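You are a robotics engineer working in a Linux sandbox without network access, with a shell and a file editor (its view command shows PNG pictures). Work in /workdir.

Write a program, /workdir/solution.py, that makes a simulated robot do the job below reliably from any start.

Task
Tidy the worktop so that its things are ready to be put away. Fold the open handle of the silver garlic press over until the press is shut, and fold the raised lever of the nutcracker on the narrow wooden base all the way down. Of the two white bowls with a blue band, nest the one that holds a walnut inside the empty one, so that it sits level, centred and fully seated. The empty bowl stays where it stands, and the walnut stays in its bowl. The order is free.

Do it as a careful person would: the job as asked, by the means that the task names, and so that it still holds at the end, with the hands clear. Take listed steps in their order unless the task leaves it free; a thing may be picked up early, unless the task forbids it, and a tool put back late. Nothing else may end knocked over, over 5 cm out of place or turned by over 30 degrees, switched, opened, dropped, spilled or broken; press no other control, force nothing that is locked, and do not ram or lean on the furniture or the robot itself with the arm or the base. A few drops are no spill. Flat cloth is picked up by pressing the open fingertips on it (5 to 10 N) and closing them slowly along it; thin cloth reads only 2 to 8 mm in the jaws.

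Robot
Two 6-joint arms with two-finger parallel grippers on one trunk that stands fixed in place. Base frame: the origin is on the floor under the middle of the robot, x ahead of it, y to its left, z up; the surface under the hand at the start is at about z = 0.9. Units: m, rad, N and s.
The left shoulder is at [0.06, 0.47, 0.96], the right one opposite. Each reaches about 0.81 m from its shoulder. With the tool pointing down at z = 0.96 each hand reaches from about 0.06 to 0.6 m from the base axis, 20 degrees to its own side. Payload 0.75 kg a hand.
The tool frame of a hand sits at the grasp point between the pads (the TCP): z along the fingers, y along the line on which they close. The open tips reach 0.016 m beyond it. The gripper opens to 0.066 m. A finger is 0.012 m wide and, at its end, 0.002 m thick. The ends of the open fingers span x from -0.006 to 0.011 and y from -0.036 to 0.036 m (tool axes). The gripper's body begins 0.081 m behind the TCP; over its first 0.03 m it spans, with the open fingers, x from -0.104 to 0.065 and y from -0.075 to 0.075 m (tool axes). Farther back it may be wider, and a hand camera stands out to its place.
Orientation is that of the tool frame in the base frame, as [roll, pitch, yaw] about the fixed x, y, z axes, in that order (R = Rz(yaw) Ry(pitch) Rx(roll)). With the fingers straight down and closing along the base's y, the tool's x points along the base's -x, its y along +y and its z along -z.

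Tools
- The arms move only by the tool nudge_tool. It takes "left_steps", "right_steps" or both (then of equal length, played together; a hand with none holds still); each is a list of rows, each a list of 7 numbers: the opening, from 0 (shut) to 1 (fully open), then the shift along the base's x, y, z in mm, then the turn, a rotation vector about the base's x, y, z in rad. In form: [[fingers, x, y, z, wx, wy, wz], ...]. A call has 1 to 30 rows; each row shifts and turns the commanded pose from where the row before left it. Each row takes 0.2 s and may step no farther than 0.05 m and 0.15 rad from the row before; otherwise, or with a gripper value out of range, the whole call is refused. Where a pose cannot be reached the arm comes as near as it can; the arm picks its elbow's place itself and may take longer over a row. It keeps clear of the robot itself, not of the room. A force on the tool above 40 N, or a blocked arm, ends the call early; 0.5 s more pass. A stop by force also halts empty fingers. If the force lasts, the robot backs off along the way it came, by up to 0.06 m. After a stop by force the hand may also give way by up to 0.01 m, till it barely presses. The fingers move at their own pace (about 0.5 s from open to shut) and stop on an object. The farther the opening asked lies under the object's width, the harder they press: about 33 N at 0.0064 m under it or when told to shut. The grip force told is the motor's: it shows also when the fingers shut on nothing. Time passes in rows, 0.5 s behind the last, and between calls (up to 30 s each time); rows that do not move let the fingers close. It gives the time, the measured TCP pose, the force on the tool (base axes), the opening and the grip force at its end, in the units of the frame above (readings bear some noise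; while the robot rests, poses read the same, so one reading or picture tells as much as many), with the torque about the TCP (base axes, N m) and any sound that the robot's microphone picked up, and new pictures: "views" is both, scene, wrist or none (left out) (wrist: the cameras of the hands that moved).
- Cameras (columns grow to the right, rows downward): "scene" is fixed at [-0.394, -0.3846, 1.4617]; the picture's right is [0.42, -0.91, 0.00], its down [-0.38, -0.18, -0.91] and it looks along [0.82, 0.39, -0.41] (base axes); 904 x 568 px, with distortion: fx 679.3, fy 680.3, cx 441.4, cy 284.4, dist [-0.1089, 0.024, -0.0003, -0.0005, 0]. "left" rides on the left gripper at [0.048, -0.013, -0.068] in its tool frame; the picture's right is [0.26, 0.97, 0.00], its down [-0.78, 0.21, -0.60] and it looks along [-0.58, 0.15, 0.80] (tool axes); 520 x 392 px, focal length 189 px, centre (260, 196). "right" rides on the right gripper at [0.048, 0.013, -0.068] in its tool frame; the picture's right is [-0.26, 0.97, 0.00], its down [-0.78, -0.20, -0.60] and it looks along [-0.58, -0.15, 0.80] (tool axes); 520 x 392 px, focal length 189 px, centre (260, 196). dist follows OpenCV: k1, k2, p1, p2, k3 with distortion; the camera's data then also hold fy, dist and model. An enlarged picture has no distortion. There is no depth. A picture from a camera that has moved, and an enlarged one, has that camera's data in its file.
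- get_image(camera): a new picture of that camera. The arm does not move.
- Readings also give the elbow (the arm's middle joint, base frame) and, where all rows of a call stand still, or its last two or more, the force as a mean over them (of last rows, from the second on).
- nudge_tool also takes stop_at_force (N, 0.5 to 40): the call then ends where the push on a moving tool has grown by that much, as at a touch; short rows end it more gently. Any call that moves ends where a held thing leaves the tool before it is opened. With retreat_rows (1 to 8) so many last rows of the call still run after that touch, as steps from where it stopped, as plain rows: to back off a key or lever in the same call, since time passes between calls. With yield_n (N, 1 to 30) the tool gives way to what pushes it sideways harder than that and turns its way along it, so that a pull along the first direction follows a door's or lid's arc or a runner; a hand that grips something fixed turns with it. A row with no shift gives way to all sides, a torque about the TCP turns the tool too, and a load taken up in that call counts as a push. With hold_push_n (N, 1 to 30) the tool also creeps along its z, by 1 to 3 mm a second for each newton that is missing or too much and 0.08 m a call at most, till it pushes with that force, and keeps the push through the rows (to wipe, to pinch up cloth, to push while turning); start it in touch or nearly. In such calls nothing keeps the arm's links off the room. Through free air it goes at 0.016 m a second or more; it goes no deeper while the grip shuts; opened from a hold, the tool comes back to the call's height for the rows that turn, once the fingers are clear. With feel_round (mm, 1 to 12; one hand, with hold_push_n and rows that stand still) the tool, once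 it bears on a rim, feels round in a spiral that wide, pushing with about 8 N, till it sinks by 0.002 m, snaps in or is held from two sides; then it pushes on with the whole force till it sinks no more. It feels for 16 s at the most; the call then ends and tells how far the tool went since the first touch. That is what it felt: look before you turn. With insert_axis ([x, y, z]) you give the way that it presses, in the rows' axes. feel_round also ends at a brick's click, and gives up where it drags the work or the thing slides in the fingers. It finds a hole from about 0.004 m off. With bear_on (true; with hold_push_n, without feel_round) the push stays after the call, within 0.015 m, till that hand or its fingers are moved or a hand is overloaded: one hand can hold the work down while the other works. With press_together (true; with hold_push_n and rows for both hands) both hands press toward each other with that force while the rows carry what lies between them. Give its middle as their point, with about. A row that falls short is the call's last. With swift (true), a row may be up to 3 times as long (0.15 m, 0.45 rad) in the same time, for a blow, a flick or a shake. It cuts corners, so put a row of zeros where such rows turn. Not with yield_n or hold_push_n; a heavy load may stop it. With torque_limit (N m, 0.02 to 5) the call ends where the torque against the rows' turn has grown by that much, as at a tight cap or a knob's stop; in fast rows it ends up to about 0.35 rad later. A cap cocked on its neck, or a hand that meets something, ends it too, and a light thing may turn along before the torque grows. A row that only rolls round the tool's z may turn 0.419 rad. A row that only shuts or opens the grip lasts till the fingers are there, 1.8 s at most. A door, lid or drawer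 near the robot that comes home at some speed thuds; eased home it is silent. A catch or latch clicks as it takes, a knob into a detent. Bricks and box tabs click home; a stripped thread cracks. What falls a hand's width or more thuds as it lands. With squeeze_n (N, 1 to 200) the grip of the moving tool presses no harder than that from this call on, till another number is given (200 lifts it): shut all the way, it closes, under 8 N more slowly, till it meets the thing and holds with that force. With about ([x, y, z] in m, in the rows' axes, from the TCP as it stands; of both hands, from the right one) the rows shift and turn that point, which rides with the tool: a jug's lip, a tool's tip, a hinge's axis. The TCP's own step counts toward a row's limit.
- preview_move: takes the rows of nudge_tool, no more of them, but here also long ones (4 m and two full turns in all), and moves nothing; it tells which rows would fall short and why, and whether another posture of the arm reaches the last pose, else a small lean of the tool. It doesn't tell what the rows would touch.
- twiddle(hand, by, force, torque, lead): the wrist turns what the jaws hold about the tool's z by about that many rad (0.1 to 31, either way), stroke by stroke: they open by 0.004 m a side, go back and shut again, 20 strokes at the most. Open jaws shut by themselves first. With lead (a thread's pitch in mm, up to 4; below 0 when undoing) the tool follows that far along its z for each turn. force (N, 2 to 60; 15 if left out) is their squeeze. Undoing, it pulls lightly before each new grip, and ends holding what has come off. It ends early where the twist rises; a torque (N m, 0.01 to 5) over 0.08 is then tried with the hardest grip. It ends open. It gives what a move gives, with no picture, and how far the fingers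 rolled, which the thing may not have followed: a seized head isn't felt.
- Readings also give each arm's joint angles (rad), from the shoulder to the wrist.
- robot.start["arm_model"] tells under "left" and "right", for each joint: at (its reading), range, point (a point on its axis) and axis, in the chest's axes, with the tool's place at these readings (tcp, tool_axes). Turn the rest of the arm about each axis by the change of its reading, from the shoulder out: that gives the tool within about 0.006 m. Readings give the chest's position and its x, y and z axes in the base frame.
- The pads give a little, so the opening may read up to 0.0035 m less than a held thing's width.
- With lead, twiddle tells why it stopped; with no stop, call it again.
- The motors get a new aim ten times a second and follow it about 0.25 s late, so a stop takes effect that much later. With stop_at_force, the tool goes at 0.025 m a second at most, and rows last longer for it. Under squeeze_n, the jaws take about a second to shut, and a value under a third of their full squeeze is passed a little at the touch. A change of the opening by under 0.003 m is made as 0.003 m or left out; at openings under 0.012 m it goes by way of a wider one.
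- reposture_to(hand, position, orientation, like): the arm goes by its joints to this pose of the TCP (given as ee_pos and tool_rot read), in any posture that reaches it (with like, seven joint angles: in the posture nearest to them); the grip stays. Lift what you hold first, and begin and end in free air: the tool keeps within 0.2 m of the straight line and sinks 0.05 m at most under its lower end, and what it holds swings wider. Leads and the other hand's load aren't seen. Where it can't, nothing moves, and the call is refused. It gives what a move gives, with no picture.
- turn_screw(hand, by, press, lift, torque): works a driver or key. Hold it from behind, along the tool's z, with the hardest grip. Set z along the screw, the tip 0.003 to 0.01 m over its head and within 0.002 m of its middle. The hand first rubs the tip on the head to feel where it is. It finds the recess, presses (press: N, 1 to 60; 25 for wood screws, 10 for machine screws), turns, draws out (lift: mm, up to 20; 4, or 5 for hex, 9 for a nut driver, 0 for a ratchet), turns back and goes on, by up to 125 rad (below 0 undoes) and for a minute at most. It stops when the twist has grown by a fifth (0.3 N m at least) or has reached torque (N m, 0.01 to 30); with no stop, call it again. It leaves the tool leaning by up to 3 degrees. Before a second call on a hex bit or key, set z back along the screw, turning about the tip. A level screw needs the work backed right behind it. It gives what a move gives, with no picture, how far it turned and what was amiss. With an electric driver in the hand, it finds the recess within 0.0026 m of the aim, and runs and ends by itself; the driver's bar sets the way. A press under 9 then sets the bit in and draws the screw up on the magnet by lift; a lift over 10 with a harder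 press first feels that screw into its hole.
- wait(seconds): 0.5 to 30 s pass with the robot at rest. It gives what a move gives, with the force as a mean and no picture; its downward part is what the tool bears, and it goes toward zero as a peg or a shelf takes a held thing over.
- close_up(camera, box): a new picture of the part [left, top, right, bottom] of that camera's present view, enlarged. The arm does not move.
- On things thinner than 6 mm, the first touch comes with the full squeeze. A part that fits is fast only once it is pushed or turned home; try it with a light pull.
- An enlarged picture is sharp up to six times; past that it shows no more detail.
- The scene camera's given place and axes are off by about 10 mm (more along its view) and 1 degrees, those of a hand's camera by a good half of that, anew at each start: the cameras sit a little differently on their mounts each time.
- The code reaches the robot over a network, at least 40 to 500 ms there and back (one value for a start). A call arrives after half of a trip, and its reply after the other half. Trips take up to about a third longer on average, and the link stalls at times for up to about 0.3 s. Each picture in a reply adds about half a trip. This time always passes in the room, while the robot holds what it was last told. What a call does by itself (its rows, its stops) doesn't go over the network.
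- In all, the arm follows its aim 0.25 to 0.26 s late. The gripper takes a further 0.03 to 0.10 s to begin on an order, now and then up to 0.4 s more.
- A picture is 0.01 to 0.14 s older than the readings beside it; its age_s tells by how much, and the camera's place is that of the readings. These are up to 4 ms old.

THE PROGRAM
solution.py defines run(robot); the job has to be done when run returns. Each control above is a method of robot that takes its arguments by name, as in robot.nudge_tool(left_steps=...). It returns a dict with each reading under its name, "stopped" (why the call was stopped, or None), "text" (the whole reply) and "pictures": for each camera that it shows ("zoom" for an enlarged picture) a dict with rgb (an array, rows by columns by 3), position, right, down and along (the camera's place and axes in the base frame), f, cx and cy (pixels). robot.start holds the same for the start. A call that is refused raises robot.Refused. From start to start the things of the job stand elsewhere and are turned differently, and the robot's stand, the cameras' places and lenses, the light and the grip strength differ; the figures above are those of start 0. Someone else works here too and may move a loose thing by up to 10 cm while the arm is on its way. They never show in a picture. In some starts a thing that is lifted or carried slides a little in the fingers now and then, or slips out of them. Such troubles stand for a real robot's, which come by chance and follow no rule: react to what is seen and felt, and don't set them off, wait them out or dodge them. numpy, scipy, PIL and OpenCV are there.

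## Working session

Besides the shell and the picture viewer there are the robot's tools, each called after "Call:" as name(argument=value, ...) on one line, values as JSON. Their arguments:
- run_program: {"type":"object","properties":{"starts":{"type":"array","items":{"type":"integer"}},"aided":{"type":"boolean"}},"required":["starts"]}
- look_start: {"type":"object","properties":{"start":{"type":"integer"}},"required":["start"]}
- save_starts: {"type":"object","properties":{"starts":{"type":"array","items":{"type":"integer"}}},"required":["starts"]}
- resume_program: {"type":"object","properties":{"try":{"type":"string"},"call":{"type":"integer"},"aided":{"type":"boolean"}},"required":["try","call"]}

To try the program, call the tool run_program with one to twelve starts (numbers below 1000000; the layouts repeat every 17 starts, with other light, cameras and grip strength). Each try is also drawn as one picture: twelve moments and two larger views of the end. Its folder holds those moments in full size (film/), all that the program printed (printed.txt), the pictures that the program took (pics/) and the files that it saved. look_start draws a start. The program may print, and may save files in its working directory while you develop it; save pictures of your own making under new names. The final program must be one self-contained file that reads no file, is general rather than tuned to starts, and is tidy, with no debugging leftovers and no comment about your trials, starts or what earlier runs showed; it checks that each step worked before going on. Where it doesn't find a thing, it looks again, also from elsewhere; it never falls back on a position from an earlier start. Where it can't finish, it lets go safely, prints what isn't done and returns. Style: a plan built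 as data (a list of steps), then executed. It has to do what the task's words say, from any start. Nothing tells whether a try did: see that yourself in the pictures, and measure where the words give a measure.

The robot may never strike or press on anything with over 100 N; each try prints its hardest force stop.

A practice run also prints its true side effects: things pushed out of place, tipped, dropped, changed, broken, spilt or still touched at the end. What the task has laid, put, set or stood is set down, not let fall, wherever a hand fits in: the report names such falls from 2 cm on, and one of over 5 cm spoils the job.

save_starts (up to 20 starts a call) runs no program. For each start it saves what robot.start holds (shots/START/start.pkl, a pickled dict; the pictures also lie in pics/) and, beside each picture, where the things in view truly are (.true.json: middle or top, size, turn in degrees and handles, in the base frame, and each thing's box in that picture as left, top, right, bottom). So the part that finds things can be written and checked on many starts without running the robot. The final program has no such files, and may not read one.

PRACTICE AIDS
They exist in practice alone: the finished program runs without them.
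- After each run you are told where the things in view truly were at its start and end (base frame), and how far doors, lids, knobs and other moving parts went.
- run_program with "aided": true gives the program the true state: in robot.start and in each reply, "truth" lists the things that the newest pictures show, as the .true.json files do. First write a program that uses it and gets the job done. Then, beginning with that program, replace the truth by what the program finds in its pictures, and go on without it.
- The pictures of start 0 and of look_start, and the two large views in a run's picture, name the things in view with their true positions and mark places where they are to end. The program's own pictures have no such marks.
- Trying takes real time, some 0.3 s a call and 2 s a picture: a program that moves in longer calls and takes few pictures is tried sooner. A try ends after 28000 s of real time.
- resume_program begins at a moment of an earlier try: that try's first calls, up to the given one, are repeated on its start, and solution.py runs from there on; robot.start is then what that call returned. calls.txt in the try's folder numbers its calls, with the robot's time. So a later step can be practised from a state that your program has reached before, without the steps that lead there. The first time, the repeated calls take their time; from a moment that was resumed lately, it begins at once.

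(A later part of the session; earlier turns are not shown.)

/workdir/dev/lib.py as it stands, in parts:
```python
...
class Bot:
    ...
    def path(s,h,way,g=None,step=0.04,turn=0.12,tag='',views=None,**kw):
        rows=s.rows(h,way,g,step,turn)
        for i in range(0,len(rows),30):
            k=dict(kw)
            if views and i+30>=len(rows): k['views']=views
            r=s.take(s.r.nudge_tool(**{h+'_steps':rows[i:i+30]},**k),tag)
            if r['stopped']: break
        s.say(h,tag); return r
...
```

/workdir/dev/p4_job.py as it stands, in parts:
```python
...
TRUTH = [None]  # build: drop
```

```bash
cd /workdir && sed -n 1,420p dev/p4_job.py
```

```text
from p3_move import *  # build: drop


# ---------------------------------------------------------------- the worktop as the robot knows it

class Worktop:
    """The arms, the things of the job, and the ways of looking at them."""

    # Poses near the robot from which each hand surveys the worktop: x, y to its own side, z,
    # then the turn toward the middle and the forward tilt in degrees.
    SURVEY = [(0.32, 0.36, 1.15, 25, 15), (0.33, 0.24, 1.11, 65, 5), (0.37, 0.2, 1.15, 45, 35),
              (0.39, 0.12, 1.16, 0, 35), (0.35, 0.18, 1.13, -20, 5)]
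    VARIANTS = np.array([(0, 0, 0, 0, 0), (0.02, -0.05, 0.04, -15, 5), (-0.02, 0.04, 0.02, 15, -5), (0, -0.08, 0.07, 0, 0)])
    AREA = (0.15, -0.6), (0.85, 0.6)

    def __init__(self, robot):
        self.robot = robot
        self.arms = [Arm(robot, "left"), Arm(robot, "right")]
        self.grain = GrainMap(self.arms)
        self.nutcracker, self.press = Nutcracker(), Press()
        self.full, self.empty = Bowl("bowl with the walnut", [0, BowlWall.NEST_RISE]), Bowl("empty bowl", [0])
        self.things = [self.nutcracker, self.press, self.full, self.empty]
        self.fence, self.surveys = np.zeros((0, 4)), 0

    # room to move

    def balls(self, *left_out):
        return np.vstack([self.fence] + [thing.balls() for thing in self.things
                                         if thing.state is not None and thing not in left_out])

    def fence_in(self):
        """Other things stand behind and beside those of the job, from the nutcracker's hinge on: keep off there."""
        radius, centres = 0.12, self.balls()[:, :2]
        (_, right), (back, left) = centres.min(0) - 0.045 - radius, centres.max(0) + 0.045 + radius
        sides = lattice(np.linspace(self.nutcracker.state[0] + 0.02, back, 4), [right, left], [TOP + 0.125], [radius])
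        self.fence = np.vstack([sides, lattice([back + 0.03], np.linspace(right, left, 10), [TOP + 0.1], [radius])])

    def other(self, arm):
        return self.arms[1 - self.arms.index(arm)]

    def go(self, arm, target):
        """Take an empty hand to a pose, round the things and the other arm."""
        if arm.opening < 1:
            arm.grip(FULL_OPENING)
        other = self.other(arm)
        travel(arm, target, np.vstack([self.balls(), arm_balls(other, other.pose)]))

    def is_parked(self, arm):
        return np.linalg.norm(arm.pose[:3, 3] - arm.home[:3, 3]) < 0.06

    def park(self, arm):
        if not self.is_parked(arm):
            self.go(arm, arm.home)

    # looking

    def picture(self, arm):
        return self.robot.get_image(camera=arm.side)["pictures"][arm.side]

    def view(self, arm):
        """A new view from an empty hand, which also sharpens that arm's calibration."""
        picture = self.picture(arm)
        self.grain.add(arm, picture)
        self.grain.solve()
        return arm.view(picture)

    def tour(self, arm, stations):
        """Take pictures from these survey poses and calibrate the arm by them."""
        side = np.sign(arm.shoulder[1])
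        self.park(self.other(arm))
        self.park(arm)
        shots = [(self.picture(arm), arm.joints)]
        for x, y, z, inward, tilt in stations:
            axes = turn(-side * np.radians(inward) * UP) @ turn([0, -np.radians(tilt), 0]) @ np.diag([-1, 1, -1])
            self.go(arm, pose([x, side * y, z], axes))
            shots.append((self.picture(arm), arm.joints))
        if arm.placed_mount is arm.stated_mount:
            place_hand_camera(arm, [picture for picture, _ in shots])
        if sum(self.grain.add(arm, *shot) for shot in shots) < 4:
            raise Setback(f"the {arm.side} camera shows too little of the worktop")
        self.grain.solve()
        return [(arm, *shot) for shot in shots]

    def survey(self):
        """Look the worktop over with both hands, from other poses each time, for the things not known."""
        if self.surveys == len(self.VARIANTS):
            raise Setback("the worktop has been searched from all sides")
        stations = self.SURVEY + self.VARIANTS[self.surveys]
        self.surveys += 1
        shots = [shot for arm in self.arms for shot in self.tour(arm, stations)]
        views = [arm.view(picture, joints) for arm, picture, joints in shots]
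        for thing in (self.nutcracker, self.press):
            if thing.state is None:
                angles = np.linspace(thing.RAISED, thing.DOWN, 1 if self.surveys == 1 else 6)
                thing.state = next(iter(recognise(thing, views, *self.AREA, thing.YAWS, angles)), None)
        if not self.knows(self.full, self.empty):
            bowls = recognise(self.full, views, *self.AREA, *self.full.likely())
            self.full.state = next((state for state in bowls if holds_walnut(views, state)), None)
            if self.knows(self.full):
                self.empty.state = next((state for state in bowls if self.may_be(self.empty, state)), self.empty.state)
        if self.knows(*self.things) and not len(self.fence):
            self.fence_in()

    def knows(self, *things):
        return all(thing.state is not None for thing in things)

    def require(self, *things):
        if not self.knows(*things):
            self.survey()
        for thing in things:
            if thing.state is None:
                raise Setback(f"the {thing.name} is not to be seen")

    def may_be(self, thing, state):
        """False for a state at which one bowl would be mistaken for the other."""
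        twin = {self.full: self.empty, self.empty: self.full}.get(thing)
        if twin is None or twin.state is None or np.linalg.norm(state[:2] - twin.state[:2]) > 0.06:
            return True
        return thing is self.full and state[2] > twin.state[2] + BowlWall.NEST_RISE / 2

    def sighting(self, thing, view):
        """The state at which a view shows a thing near where it was, or None."""
        found = recognise(thing, [view], thing.state[:2] - 0.13, thing.state[:2] + 0.13, *thing.likely())
        return next((state for state in found if self.may_be(thing, state)), None)

    def look(self, thing, sights, arm=None):
        """Find a thing anew from about one of these directions, and from elsewhere if it is not made out."""
        arm = arm or min(self.arms, key=lambda arm: np.linalg.norm(thing.state[:2] - arm.shoulder[:2]))
        self.park(self.other(arm))
        screens = self.balls(thing, self.empty)[len(self.fence):]
        poses, merits = viewpoints(arm, thing.balls()[:, :3], self.balls(), sights, screens)
        for _ in range(min(3, len(poses))):
            target = poses[merits.argmax()]
            self.go(arm, target)
            picture = self.view(arm)
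            DUMP.append(("look", thing.name, picture, thing.state))  # build: drop
            state = self.sighting(thing, picture)
            if state is not None:
                thing.state = state
                return picture
            merits -= np.linalg.norm(poses[:, :3, 3] - target[:3, 3], axis=1) < 0.08
        self.park(arm)
        thing.state = None
        raise Setback(f"the {thing.name} is not where it was")

    def confirm(self, thing, view, least):
        """Make sure that a thing is still where it was: so much of its outline has to show there."""
        DUMP.append(("confirm", thing.name, view, thing.state, least))  # build: drop
        state, share = refine(thing, [view], thing.state, thing.SPREAD / 4)
        moved = np.linalg.norm(thing.balls(state) - thing.balls(), axis=1).mean()
        log("confirm", thing.name, f"share {share:.2f} moved {moved * 1000:.1f}")  # build: drop
        if share < least or moved > 0.008:
            raise Setback(f"the {thing.name} no longer shows where it was")


# ---------------------------------------------------------------- folding a handle

def plan_fold(top, thing):
    """The arm and the tool poses that lead the handle round its hinge, lying loose between the fingers.

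    The fingers come at a slant from the side, so that one is before the handle and one behind it.
    The first pose stands off from the handle, and so does the last.
    """
    angles = np.linspace(thing.state[3], thing.DOWN + thing.LET_GO, int((thing.state[3] - thing.DOWN) / 0.08) + 3)
    shares = np.linspace(0, 1, len(angles))
    handles = np.array([thing.frames([*thing.state[:3], angle])[1] for angle in angles])
    first, last, side, radius, sense = (values[:, None] for values in grid(
        np.radians(np.arange(0, 171, 10)), np.radians(np.arange(40, 141, 10)), np.radians([-50, -40, 40, 50]),
        thing.FORK_RADII, [1, -1]))
    slants = first + (last - first) * shares - angles
    along = -np.stack(np.broadcast_arrays(np.cos(side) * np.cos(slants), np.sin(side),
                                          np.cos(side) * np.sin(slants)), -1)
    depths = np.interp(angles - thing.DOWN, [0.1, 0.35], [-0.003, 0.008])[:, None]
    ways = handles @ tool_pose(radius[..., None] * [1, 0, 0] + depths * along, along,
                               sense[..., None] * np.cross([1, 0, 0], along))
    ways = np.concatenate([ways[:, :1] @ pose([0, 0, -0.07]), ways, ways[:, -1:] @ pose([0, 0, -0.06])], 1)
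    penalty = (0.15 * np.abs(slants[:, -1] - slants[:, 0]) + 8 * (radius.max() - radius[:, 0])
               + 10 * (np.abs(slants).max(1) > 2) + 0.5 * np.abs(slants[:, -1] - 1.5) - 0.5 * np.abs(side[:, 0]))
    steps = np.linspace(0, len(angles) - 1, 7).astype(int)

    def gaps(arm, some):
        own = [clearance(arm, some[:, k + 1], thing.balls([*thing.state[:3], angles[k]]), HAND_BODY) for k in steps]
        others = clearance(arm, some[:, [0, *steps + 1, -1]], top.balls(thing), hand_boxes(0.03), floor=0)
        return np.min(own, 0), others.min(1)

    plan = best_way(top.arms, ways, penalty, gaps)
    if plan is None:
        raise Setback(f"neither arm can swing the handle of the {thing.name}")
    return plan[0], ways[plan[1]]


def is_folded(top, thing):
    top.require(thing)
    across = heading(thing.state[2] + np.pi / 2)
    top.look(thing, [across - 0.8 * UP, -across - 0.8 * UP])
    log("angle", thing.name, np.degrees(thing.state[3]))  # build: drop
    return thing.state[3] < thing.DOWN + np.radians(4.5)


def fold(top, thing):
    arm, way = plan_fold(top, thing)
    log(arm.side, way[1][:3, 2], way[-2][:3, 2], INFO)  # build: drop
    top.park(top.other(arm))
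    top.go(arm, way[0])
    arm.settle(way[0], 0.004)
    top.confirm(thing, top.view(arm), 0.35)
    arm.grip(thing.FORK_WIDTH + 0.02 * ramp(thing.state[3] - thing.DOWN, 0.1, 0.3))
    try:
        arm.track([way[1] @ pose([0, 0, -distance]) for distance in (0.05, 0.03, 0.015, 0)])
        arm.settle(way[1], 0.002)
        top.confirm(thing, arm.view(top.picture(arm)), 0.2)
        arm.grip(thing.FORK_WIDTH)
        arm.track(way[2:-1])
        thing.state[3] = thing.DOWN
    finally:
        arm.track([arm.pose @ pose([0, 0, -distance]) for distance in (0.01, 0.025, 0.06)])


# ---------------------------------------------------------------- nesting the bowls

def rim_grasps(azimuth, slant):
    """Tool poses, in a bowl's axes, that pinch its rim; slanted along the rim, the camera is on the low side."""
    outward = heading(azimuth)
    normal = outward * np.cos(BowlWall.LEAN) - UP * np.sin(BowlWall.LEAN)
    down = -UP * np.cos(BowlWall.LEAN) - outward * np.sin(BowlWall.LEAN)
    along = down * np.cos(slant)[..., None] + np.cross(UP, outward) * np.sin(slant)[..., None]
    pinch = 0.068 * outward + down * (0.007 - 0.003 * np.abs(np.sin(slant)))[..., None]
    return tool_pose(pinch - 0.008 * along, along, -np.sign(slant)[..., None] * normal)


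def carry_places(start, end, balls):
    """Places of the rim's middle on a low way from start to end, lifted only over what is in between."""
    places = np.linspace(start, end, int(np.linalg.norm((end - start)[:2]) / 0.025) + 2)
    places[:, 2] = TOP + BowlWall.HEIGHT + 0.02
    wall = BowlWall().balls()
    for place in places:
        while (np.linalg.norm((place + wall[:, :3])[:, None] - balls[:, :3], axis=-1)
               - wall[:, 3:] - balls[:, 3]).min() < 0.016:
            place[2] += 0.005
    apart = np.linalg.norm(places[:, None, :2] - places[:, :2], axis=-1)
    places[:, 2] = (places[:, 2] - 0.8 * apart).max(1)
    return places


def plan_carry(top, start, goal):
    """The arm, its grasp in the bowl's axes, and the bowl's poses on the way to above the goal; or None."""
    places = carry_places(start, goal, top.balls(top.full)[len(top.fence):])
    first, swing, slant = grid(np.radians(np.arange(0, 360, 10)), np.radians(np.arange(-90, 91, 15)),
                               np.radians([-60, -50, -40, -30, -15, 15, 30, 40, 50, 60]))
    grasps = rim_grasps(first, slant)
    shares = np.concatenate([[0, 0], np.linspace(0, 1, len(places)), [1, 1]])
    bowls = pose(np.vstack([start + 0.06 * UP, start, places, goal, goal + 0.05 * UP]),
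                 turn(np.outer(swing, shares)[..., None] * UP))
    penalty = 0.6 * slant ** 2 + 0.02 * np.abs(swing) / (np.linalg.norm(goal - start) / 2 + 0.01)

    def gaps(arm, some):
        return (clearance(arm, some, top.balls(top.full, top.empty), hand_boxes(0.035)).min(1),
                clearance(arm, some, top.empty.balls(), HAND_BODY).min(1))

    plan = best_way(top.arms, bowls @ grasps[:, None], penalty, gaps)
    if plan: INFO.append(np.degrees([first[plan[1]], swing[plan[1]], slant[plan[1]]]))  # build: drop
    return plan and (plan[0], grasps[plan[1]], bowls[plan[1], 2:-2])


def plan_relay(top, start, goal):
    """A carry to a free spot from which the other hand can go on to the goal."""
    spots = lattice(np.arange(0.4, 0.61, 0.05), np.arange(-0.25, 0.26, 0.05), [TOP + BowlWall.HEIGHT])
    balls = top.balls(top.full)
    room = (np.linalg.norm(spots[:, None, :2] - balls[:, :2], axis=-1) - balls[:, 3]).min(1)
    spots = spots[room > BowlWall.RADIUS + 0.025]
    lengths = np.linalg.norm(spots - start, axis=1) ** 2 + np.linalg.norm(spots - goal, axis=1) ** 2
    for spot in spots[np.argsort(lengths)[:10]]:
        plan = plan_carry(top, spot, goal) and plan_carry(top, start, spot)
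        if plan:
            return plan
    raise Setback("neither arm can bring the bowl with the walnut to the empty one")


def see_empty_bowl(top, view):
    """Place the empty bowl by what shows of it under the other. False if it is not where it was."""
    wall = carry(top.full.frames(top.full.state)[0], BowlWall.HULL)
    view = View(view.picture, view.camera, [*view.hidden, wall[wall[:, 2] > top.empty.state[2]]])
    state, share = refine(top.empty, [view], top.empty.state, [0.005, 0.005, 0.0003, 0.001, 0.001])
    log("   empty", state[:3], f"{share:.2f} rel", (top.full.state - state)[:3] * 1000, np.degrees(top.full.state[3:]))  # build: drop
    if share > 0.5:
        top.empty.state[:2] = state[:2]
    return share > 0.5


class Carry:
    """One hand carries the bowl with the walnut by its rim, while the other watches it go into the empty one."""

    def __init__(self, top, arm, grasp, way):
        self.top, self.arm, self.grasp, self.way = top, arm, grasp, way
        self.watcher = top.other(arm)
        self.passed = [top.full.frames(top.full.state)[0]]

    @property
    def holding(self):
        return self.arm.opening == 0 and self.arm.width > 0.002

    @property
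    def bowl(self):
        return self.arm.pose @ np.linalg.inv(self.grasp)

    @property
    def seat(self):
        return self.top.empty.state[:3] + BowlWall.NEST_RISE * UP

    def post_watcher(self):
        """Put the other hand where it sees the empty bowl well and is out of the way."""
        top, seated = self.top, pose(self.seat, self.way[-1][:3, :3]) @ self.grasp
        swept = arm_balls(self.arm, np.array([self.arm.pose, *self.way[::-2] @ self.grasp, seated]))
        points = np.vstack([circle(BowlWall.RADIUS, rise, 12) + self.seat for rise in (-0.035, 0, 0.07)])
        screens = np.vstack([arm_balls(self.arm, seated), top.balls(top.full, top.empty)[len(top.fence):]])
        poses, merits = viewpoints(self.watcher, points, np.vstack([top.balls(), swept]),
                                   heading(np.arange(0, 2 * np.pi, 0.2)) - 0.8 * UP, screens)
        if not len(poses):
            raise Setback("there is no place from which to watch the empty bowl")
        top.go(self.watcher, poses[merits.argmax()])
        self.find_empty_bowl(top.view(self.watcher))

    def find_empty_bowl(self, view):
        top = self.top
        if not see_empty_bowl(top, view):
            top.empty.state = top.sighting(top.empty, view)
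            raise Setback("the empty bowl no longer shows where it was")

    def watch(self):
        """See both bowls from the other hand, and correct the grasp by where the held one hangs."""
        top, expected = self.top, self.bowl
        view = self.watcher.view(top.picture(self.watcher), hidden=hand_solids(self.arm))
        DUMP.append(("watch", top.full.name, view, top.full.at(expected), top.empty.state.copy(), TRUTH[0]))  # build: drop
        state, share = refine(top.full, [view], top.full.at(expected))
        log("watch", (state - top.full.at(expected))[:3] * 1000, f"{share:.2f} w {self.arm.width}")  # build: drop
        if share > 0.6:
            top.full.state = state
            tilt = np.cross(expected[:3, 2], top.full.frames(state)[0][:3, 2])
            self.grasp = np.linalg.inv(pose(state[:3], turn(tilt) @ expected[:3, :3])) @ self.arm.pose
        self.find_empty_bowl(view)

    def approach(self):
        above = shifted(self.passed[0] @ self.grasp, 0.06 * UP)
        self.top.park(self.watcher)
        self.top.go(self.arm, above)
        self.arm.settle(above, 0.004)

    def pick(self):
        arm, target = self.arm, self.passed[0] @ self.grasp
        self.top.confirm(self.top.full, self.top.view(arm), 0.45)
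        arm.grip(0.03)
        arm.track([shifted(target, height * UP) for height in (0.04, 0.022, 0.008, 0)])
        arm.settle(target, 0.002)
        arm.grip(0)
        log("width", arm.width)  # build: drop
        if not 0.002 < arm.width < 0.012:
            raise Setback("the fingers did not close on the bowl's rim")

    def move(self, bowl):
        self.arm.track([bowl @ self.grasp])
        if not self.holding:
            raise Setback("the bowl has slipped out of the fingers")
        self.top.full.state = self.top.full.at(self.bowl)

    def cross(self, watched):
        for bowl in self.way:
            self.move(bowl)
            self.passed.append(bowl)
            if watched and np.linalg.norm((bowl[:3, 3] - self.seat)[:2]) < 0.13:
                self.watch()

    def touch_down(self, height):
        """Sink in small even steps until the bowl is borne, which it should be with its rim at this height."""
        stalls = 0
        for _ in range(14):
            before = self.bowl[2, 3]
            self.arm.nudge(-0.004 * UP)
            stalls = stalls + 1 if before - self.bowl[2, 3] < 0.0012 else 0
            if self.bowl[2, 3] < height - 0.003 or (stalls >= 2 and self.bowl[2, 3] < height + 0.014):
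                break
        self.top.full.state = self.top.full.at(self.bowl)

    def lower_into_seat(self):
        """The bowls are not quite round: while this one rides high, lift it, turn it a little and lower it again."""
        axes, rises = self.way[-1][:3, :3], (0.06, 0.045, 0.03, 0.02)
        sense = max((1, -1), key=lambda s: self.arm.ease(pose(self.seat, turn(0.4 * s * UP) @ axes) @ self.grasp))
        for twist in np.radians([0, 10, 20, 30]):
            for rise in rises:
                self.move(pose(self.seat + rise * UP, turn(sense * twist * UP) @ axes))
                self.watch()
            self.touch_down(self.seat[2])
            self.watch()
            if self.top.full.state[2] < self.seat[2] + 0.002:
                return
            self.move(shifted(self.bowl, 0.02 * UP))
            rises = (0.024, 0.018)
        self.touch_down(self.seat[2])

    def put_down(self, bowl):
        self.move(shifted(bowl, 0.012 * UP))
        self.touch_down(bowl[2, 3])

    def put_back(self):
        for bowl in self.passed[:0:-1]:
            self.move(bowl)
        self.put_down(self.passed[0])

    def let_go(self):
        """Open a little, and draw the fingers up along the bowl's wall."""
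        self.arm.grip(0.015)
        outward = unit((self.arm.pose - self.bowl)[:3, 3] * [1, 1, 0])
        self.arm.track([shifted(self.arm.pose, height * (UP + 0.2 * outward)) for height in (0.01, 0.025, 0.05)])


def is_nested(top):
    top.require(top.full, top.empty)
    view = top.look(top.full, heading(np.arange(0, 2 * np.pi, 0.2)) - 0.9 * UP)
    if np.linalg.norm((top.full.state - top.empty.state)[:2]) > 0.06 or not see_empty_bowl(top, view):
        return False
    offset = top.full.state - top.empty.state
```

```bash
cd /workdir && sed -n 421,900p dev/p4_job.py
```

```text
    return (np.linalg.norm(offset[:2]) < 0.006 and offset[2] < BowlWall.NEST_RISE + 0.003
            and np.linalg.norm(top.full.state[3:]) < np.radians(3.5))


def nest(top):
    start, goal = top.full.state[:3], top.empty.state[:3] + BowlWall.NEST_RISE * UP
    direct = plan_carry(top, start, goal)
    job = Carry(top, *(direct or plan_relay(top, start, goal)))
    log(job.arm.side, INFO)  # build: drop
    job.approach()
    if direct:
        job.post_watcher()
    try:
        job.pick()
        job.cross(watched=bool(direct))
        if direct:
            job.lower_into_seat()
        else:
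            job.put_down(pose([*job.way[-1][:2, 3], TOP + BowlWall.HEIGHT], job.way[-1][:3, :3]))
    except Setback:
        if job.holding:
            job.put_back()
        raise
    finally:
        job.let_go()


# ---------------------------------------------------------------- the plan

Step = namedtuple("Step", "goal holds act")
ROUNDS, ATTEMPTS = 2, 3


def make_plan(top):
    """The job as a list of steps: what has to hold, how to see whether it does, and how to bring it about."""
    return [
        Step("finding the things", partial(top.knows, *top.things), top.survey),
        Step("folding the nutcracker's lever down",
             partial(is_folded, top, top.nutcracker), partial(fold, top, top.nutcracker)),
        Step("shutting the garlic press", partial(is_folded, top, top.press), partial(fold, top, top.press)),
        Step("nesting the bowls", partial(is_nested, top), partial(nest, top)),
    ]


def carry_out(step, setbacks):
    """Act until the step's goal is seen to hold, or the attempts are used up."""
    for attempt in range(ATTEMPTS + 1):
        try:
            if step.holds():
                return True
            if attempt < ATTEMPTS:
                step.act()
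        except setbacks as setback:
            print(f"Setback in {step.goal}: {setback}")
            log("SETBACK", setback)  # build: drop
    return False


def run(robot):
    top = Worktop(robot)
    setbacks = (Setback, robot.Refused)
    steps = make_plan(top)
    for _ in range(ROUNDS):
        steps = [step for step in steps if not carry_out(step, setbacks)]
    parking = [Step(f"taking the {arm.side} hand away", partial(top.is_parked, arm), partial(top.park, arm))
               for arm in top.arms]
    steps += [step for step in parking if not carry_out(step, setbacks)]
    for step in steps:
        print(f"Not done: {step.goal}")
TRUTH = [None]  # build: drop
```

```bash
cd /workdir && cat dev/driver.py; echo ----; cat solution.py; echo ----; cat dev/plans.py; echo ----; cat dev/mont.py dev/ov.py dev/c1.py; ls runs; ls runs/$(ls runs | tail -1)
```

```text
import sys; sys.path.insert(0,'/workdir/dev')
from p4_job import *
import p4_job, traceback
np.set_printoptions(precision=3,suppress=True,linewidth=170)
LOG=open('log.txt','w')
def log(*a): print(*a,file=LOG,flush=True)
p4_job.log=log
import pickle
REC=[]
_old=Arm._play
def _play(self,rows,**o):
    try: _old(self,rows,**o)
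    finally: REC.append(dict(side=self.side,cmd=self.inverse(self.command),read=self.inverse(self.read_pose),q=self.joints,f=self.reply[self.side+'_contact_force'],span=self._link_angles(self.read_pose)[1],stop=self.reply['stopped'],n=len(rows),w=self.width))
Arm._play=_play
def run(robot):
    top=Worktop(robot); top.survey()
    for job in (lambda: fold(top,top.nutcracker), lambda: fold(top,top.press), lambda: nest(top)):
        try: job()
        except Setback as e:
            log('SETBACK',e); print('SETBACK',e)
            for a in top.arms:
                a.grip(1); a.follow([shifted(a.pose,[-.02,0,.04])])
    for a in top.arms: top.park(a)
    pickle.dump(REC,open('rec.pkl','wb'))
----
import numpy as np
np.set_printoptions(precision=1,suppress=True,linewidth=170)
def run(robot):
    def bowls():
        r=robot.get_image(camera='left'); T=r['truth']; T=T if isinstance(T,list) else T['things']
        b=sorted([t for t in T if 'bowl' in t['name'] and 'centre' in t],key=lambda t:-t['centre'][2])
        return r,b
    r=robot.start
    z=[0]*7
    for k in range(16):
        for i in range(14):
            z0=r['right_ee_pos'][2]
            r=robot.nudge_tool(right_steps=[[0,0,0,-4,0,0,0],z])
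            if i>3 and z0-r['right_ee_pos'][2]<0.001: break
        _,b=bowls(); print(i,[(t['centre'],t['yaw'],t['tilt']) for t in b])
        ab=(np.array(b[0]['centre'])-r['right_ee_pos'])*[1,1,0]
        r=robot.nudge_tool(right_steps=[[0,0,0,(i+1)*2,0,0,0]]*2+[z] if k else [[0,0,0,14,0,0,0]]*2+[z])
        r=robot.nudge_tool(right_steps=[[0,0,0,0,0,0,0.04],z],about=ab.tolist())
----
import sys,glob,pickle,json,time; sys.path.insert(0,'/workdir/dev')
from p4_job import *
import p4_job
np.set_printoptions(precision=2,suppress=True,linewidth=170)
E=[(.631,-.101),(.669,-.145),(.655,-.052),(.511,.035),(.64,-.103),(.509,-.003),(.592,.149),(.651,.14),(.51,-.02),(.64,.06),(.57,-.06),(.61,-.11),(.575,.15),(.52,.02),(.61,.145),(.569,.036),(.687,.086)]
def world(k):
    class R: start=pickle.load(open(f'/workdir/shots/{k}/start.pkl','rb'))
    T=json.load(open(f'/workdir/shots/{k}/pics/000_scene.true.json'))['things']; B=np.array([t for t in T if t['name']=='bowl' and 'centre' in t][0]['centre'][:2])
    top=Worktop(R); top.full.state=np.r_[B,.971,0,0]; top.empty.state=np.r_[E[k],.971,0,0]
    top.nutcracker.state=np.r_[B+[.306,-.065],np.pi,Nutcracker.RAISED]; top.press.state=np.r_[B+[.063,.3],np.pi/2,Press.RAISED]
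    top.fence_in()
    K=[t['centre'] for f in glob.glob(f'/workdir/shots/{k}/pics/*.true.json') for t in json.load(open(f))['things'] if t['name']=='coffee mill crank'][0]
    top.mill=np.array([[*K[:2],1.11,.02],[K[0]+.07,K[1]+.012,1.06,.05],[K[0]+.07,K[1]+.012,.96,.075]])
    return top
if __name__=='__main__':
  np.set_printoptions(precision=3)
  for k in range(17):
    top=world(k); t=time.time(); print(k,end=' ')
    for th in(top.nutcracker,top.press):
        try: a,w=plan_fold(top,th); print(a.side[0],w[1][:3,2].round(1),INFO[0],'mill %.3f'%clearance(a,w,top.mill,floor=0).min() if th is top.nutcracker else '',end=' | ')
        except Setback as e: print('NONE',end=' | ')
        th.state[3]=th.DOWN
    p=plan_carry(top,top.full.state[:3],top.empty.state[:3]+[0,0,.018]); print(p and p[0].side[0],*INFO,"%.1f"%(time.time()-t))
----
import sys,cv2,numpy as np
def mont(files,cols=2,w=800,out='/workdir/m.png'):
    ims=[]
    for f in files:
        im=cv2.imread(f) if isinstance(f,str) else f
        im=cv2.resize(im,(w,int(im.shape[0]*w/im.shape[1])),interpolation=cv2.INTER_AREA)
        if isinstance(f,str): cv2.putText(im,f.split('/')[-1][:-4],(5,18),0,0.6,(0,0,255),2)
        ims.append(im)
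    h=max(i.shape[0] for i in ims); ims=[np.pad(i,((0,h-i.shape[0]),(0,0),(0,0))) for i in ims]
    while len(ims)%cols: ims.append(np.zeros_like(ims[0]))
    cv2.imwrite(out,np.vstack([np.hstack(ims[i:i+cols]) for i in range(0,len(ims),cols)]))
if __name__=='__main__': mont(sys.argv[3:],int(sys.argv[1]),int(sys.argv[2]))
from p2_see import *
def overlay(v,things,k=3,crop=True,pad=20):
    im=cv2.resize(np.ascontiguousarray(v.rgb[:,:,::-1]),None,fx=k,fy=k,interpolation=cv2.INTER_CUBIC); U=[]
    for th,st in things:
        for fr,parts in zip(th.frames(st),th.PARTS):
            eye=(v.origin-fr[:3,3])@fr[:3,:3]
            for part in parts:
                for m,p,d,i in part.edges(eye):
                    if len(p):
                        P=carry(fr,p); u=v.project(P[v.shows(P)]); U.append(u)
                        for a in u*k+(k-1)/2: cv2.circle(im,tuple(a.round().astype(int)),1,(0,0,255),-1)
    U=np.vstack(U) if U else []
    if crop and len(U):
        lo=np.maximum(U.min(0)-pad,0).astype(int)*k; hi=(U.max(0)+pad).astype(int)*k; im=im[lo[1]:hi[1],lo[0]:hi[0]]
    return im
import sys,time; sys.path.insert(0,'/workdir/dev')
from ds import *
from p4_job import *
import p4_job; p4_job.log=lambda *a:None
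from mont import mont
from scipy.ndimage import distance_transform_edt, map_coordinates
LOW=np.array([0.1,-0.9]); FINE=0.0025
def bare(views):
    xs,ys=np.arange(LOW[0],1.1,FINE),np.arange(LOW[1],0.9,FINE)
    floor=np.stack(np.meshgrid(xs,ys,[TOP],indexing='ij'),-1)[:,:,0]
    G=[]
    for v in views:
        g=np.log(sample(v.grey,v.project(floor))+12)
        g=cv2.GaussianBlur(g,(0,0),0.9)-cv2.GaussianBlur(g,(0,0),2.)
        g=g/np.sqrt(cv2.blur(g*g,(5,5))+2e-4)
        G.append(g*v.shows(floor))
    out=[]
    for v,g in zip(views,G):
        out.append(np.max([cv2.blur(g*h,(13,13)) for w,h in zip(views,G) if np.linalg.norm(v.origin-w.origin)>0.15],0))
    return np.array(out)
if __name__=='__main__':
  ims=[]
  for d in RUNS[:8:2]:
    A,V,T=load(d,survey_only=True); V=[v for v in V if v.tag=='survey']; t=time.time(); o=bare(V)
    M=(o>0.5).astype(np.uint8); M=[cv2.morphologyEx(m,cv2.MORPH_OPEN,np.ones((7,7))) for m in M]
    cells=np.stack(np.meshgrid(np.arange(.1,1.1,.02),np.arange(-.9,.9,.02),TOP+np.arange(0,.26,.02),indexing='ij'),-1)
    free=np.zeros(cells.shape[:-1],bool)
    for v,m in zip(V,M):
        g=v.origin+(cells-v.origin)*(v.origin[2]-TOP)/np.maximum(v.origin[2]-cells[...,2:],1e-3)
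        free|=sample(np.pad(m,1).astype(np.float32),((g[...,:2]-LOW)/FINE+1)[...,::-1])>0.5
    h=(~np.logical_or.accumulate(free,2)).sum(2)
    a=cv2.cvtColor((np.max(M,0)*255)[::-1,::-1],cv2.COLOR_GRAY2BGR)
    b=cv2.applyColorMap(cv2.resize((h*19).astype(np.uint8),None,fx=8,fy=8,interpolation=cv2.INTER_NEAREST)[::-1,::-1],cv2.COLORMAP_JET)
    for p in (T['N'],T['B'],T['N']+[.045,-.17,0],T['G']):
        cv2.circle(b,(int(720-(p[1]+.9)/FINE-4),int(400-(p[0]-.1)/FINE-4)),5,(255,255,255),2)
    ims+=[a,b]
  mont(ims,4,500)
002_start0
003_start2
004_start2
005_start2
006_start2
007_start13
008_start100
008_start101
009_start102
009_start103
009_start104
009_start105
009_start106
009_start107
009_start108
009_start109
010_start104
010_start107
011_start104
011_start107
012_start104
012_start107
013_start107
014_start103
014_start111
014_start118
015_start103
016_start103
calls.txt
film
film.png
pics
printed.txt
solution.py
```

```bash
cd /workdir && cat > dev/driver.py <<'EOF'
import sys; sys.path.insert(0,'/workdir/dev')
import p4_job, traceback, pickle, time
from p4_job import *
np.set_printoptions(precision=3,suppress=True,linewidth=170)
LOG=open('log.txt','w'); NOW=[0,0]
LOGGER[0]=lambda *a: print(f'[{NOW[0]:.0f}s #{NOW[1]}]',*a,file=LOG,flush=True)
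REC=[]
class Spy:
    def __init__(s,r): s.r=r; s.start=r.start; s.Refused=r.Refused
    def __getattr__(s,n):
        f=getattr(s.r,n)
        def g(**k):
            NOW[1]+=1
            r=f(**k); NOW[0]=r.get('time_s',NOW[0])
            if 'truth' in r:
                T=r['truth']; TRUTH[0]=T if isinstance(T,list) else T['things']
            if r.get('stopped'): log('STOPPED',r['stopped'])
            if n=='nudge_tool': REC.append((NOW[1],k,{a:b for a,b in r.items() if a not in('pictures','truth')}))
            return r
        return g
def run(robot):
    t=time.process_time()
    try: p4_job.run(Spy(robot))
    finally:
        log('cpu',time.process_time()-t)
        for d in DUMP:
            for k in ('materials','grey','open_area'): d[2].__dict__.pop(k,None)
        pickle.dump(DUMP,open('dump.pkl','wb')); pickle.dump(REC,open('rec.pkl','wb'))
EOF
cat > dev/build.py <<'EOF'
import re
text=''.join(l for p in ('p1_core','p2_see','p3_move','p4_job') for l in open(f'/workdir/dev/{p}.py') if '# build: drop' not in l)
text=re.sub(r'\n{4,}','\n\n\n',text).rstrip()+'\n'
open('/workdir/dev/sol.py','w').write(text)
print(len(text.splitlines()),'lines')
EOF
python3 dev/build.py; cp dev/driver.py solution.py
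```

```text
1352 lines
```

Call:
run_program(starts=[120,121], aided=true)

```text
start 120: the program ran to its end; ended at 585 s after 329 calls; force stops 0; side effects: none; picture: runs/017_start120/film.png
truly, at the start (base frame, m): garlic press handle middle [0.49, -0.012, 0.966], turned to 150.0 degrees (shut 0.0, open 150.0); nutcracker lever middle [0.708, -0.316, 1.105], turned to -79.9 degrees (shut -80.0, open 7.0); bowl middle [0.427, -0.251, 0.935], turned -90.0 degrees; walnut middle [0.426, -0.262, 0.918], turned -91.0 degrees; coffee mill crank middle [0.71, -0.502, 1.103], turned to 0.0 degrees (shut 0.0, open 360.0); lever nutcracker middle [0.63, -0.316, 0.936], turned -90.0 degrees
truly, at the end (base frame, m): garlic press handle middle [0.49, 0.119, 0.931], turned to -0.0 degrees (shut 0.0, open 150.0); nutcracker lever middle [0.589, -0.316, 0.945], turned to 7.0 degrees (shut -80.0, open 7.0); bowl middle [0.65, -0.143, 0.953], turned -93.0 degrees; coffee mill crank middle [0.71, -0.502, 1.103], turned to 0.0 degrees (shut 0.0, open 360.0); lever nutcracker middle [0.63, -0.316, 0.936], turned -90.0 degrees
truly, parts that move: garlic press handle turns from 0 (shut) to 150 (open) degrees: 150 at the start, -0 to 150 on the way, -0 at the end; nutcracker lever turns from -80 (shut) to 7 (open) degrees: -79.9 at the start, -79.9 to 7 on the way, 7 at the end; coffee mill crank turns from 0 (shut) to 360 (open) degrees: 0 at the start, 0 to 0 on the way, 0 at the end; top linen drawer slides from 0 (shut) to 400 (open) mm: 0 at the start, 0 to 0 on the way, 0 at the end; coffee mill drawer slides from 0 (shut) to 75 (open) mm: 0 at the start, 0 to 0 on the way, 0 at the end; kitchen scale tare button slides from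 0 (shut) to 2 (open) mm: -0 at the start, -0 to -0 on the way, -0 at the end; pepper mill top turns from 0 (shut) to 360 (open) degrees: -0 at the start, -0 to -0 on the way, -0 at the end; salt mill top turns from 0 (shut) to 360 (open) degrees: -0 at the start, -0 to -0 on the way, -0 at the end
Setback in folding the nutcracker's lever down: neither arm can swing the handle of the nutcracker
Setback in folding the nutcracker's lever down: neither arm can swing the handle of the nutcracker
Setback in folding the nutcracker's lever down: neither arm can swing the handle of the nutcracker

start 121: the program ran to its end; ended at 541 s after 323 calls; force stops 2, the hardest at 52 N; side effects: none; picture: runs/017_start121/film.png
truly, at the start (base frame, m): garlic press handle middle [0.44, 0.047, 0.966], turned to 150.0 degrees (shut 0.0, open 150.0); nutcracker lever middle [0.658, -0.257, 1.105], turned to -79.9 degrees (shut -80.0, open 7.0); bowl middle [0.377, -0.192, 0.935], turned -90.0 degrees; bowl top [0.66, -0.044, 0.904], turned 71.0 degrees; coffee mill crank middle [0.66, -0.452, 1.103], turned to 0.0 degrees (shut 0.0, open 360.0); walnut middle [0.376, -0.203, 0.918], turned -91.0 degrees; garlic press middle [0.44, 0.192, 0.914], turned -90.0 degrees; sponge middle [0.48, -0.78, 0.916]; lever nutcracker middle [0.58, -0.257, 0.936], turned -90.0 degrees
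truly, at the end (base frame, m): garlic press handle middle [0.439, 0.178, 0.931], turned to -0.0 degrees (shut 0.0, open 150.0); nutcracker lever middle [0.539, -0.257, 0.945], turned to 7.0 degrees (shut -80.0, open 7.0); bowl middle [0.632, -0.003, 0.953], turned -88.0 degrees; coffee mill crank middle [0.66, -0.452, 1.103], turned to 0.0 degrees (shut 0.0, open 360.0); sponge middle [0.48, -0.78, 0.916]; kitchen scale tare button middle [0.614, -0.695, 0.919], slid to -0.0 (shut 0.0, open 0.002); lever nutcracker middle [0.58, -0.257, 0.936], turned -90.0 degrees; orange half middle [0.665, 0.635, 0.931], turned -50.0 degrees; garlic press middle [0.438, 0.192, 0.914], turned -87.0 degrees
truly, parts that move: garlic press handle turns from 0 (shut) to 150 (open) degrees: 150 at the start, -0 to 150 on the way, -0 at the end; nutcracker lever turns from -80 (shut) to 7 (open) degrees: -79.9 at the start, -79.9 to 7 on the way, 7 at the end; coffee mill crank turns from 0 (shut) to 360 (open) degrees: 0 at the start, 0 to 0 on the way, 0 at the end; top linen drawer slides from 0 (shut) to 400 (open) mm: 0 at the start, 0 to 0 on the way, 0 at the end; coffee mill drawer slides from 0 (shut) to 75 (open) mm: 0 at the start, 0 to 0 on the way, 0 at the end; pepper mill top turns from 0 (shut) to 360 (open) degrees: -0 at the start, -0 to -0 on the way, -0 at the end; kitchen scale tare button slides from 0 (shut) to 2 (open) mm: -0 at the start, -0 to -0 on the way, -0 at the end; citrus press lever turns from -75 (shut) to 8 (open) degrees: -74.9 at the start, -74.9 to -74.9 on the way, -74.9 at the end
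Setback in nesting the bowls: stopped in row 3 (right hand): the held thing left the tool; the commanded pose is now the measured one
Setback in nesting the bowls: the empty bowl no longer shows where it was
Setback in nesting the bowls: stopped in row 5 (right hand): the force on the tool passed its limit at 52 N (the readings are from after the stop); the commanded pose is now the measured one
Setback in nesting the bowls: the bowl with the walnut is not to be seen
Setback in nesting the bowls: the bowl with the walnut is not to be seen
Setback in nesting the bowls: the worktop has been searched from all sides
Setback in nesting the bowls: the worktop has been searched from all sides
Not done: nesting the bowls
```

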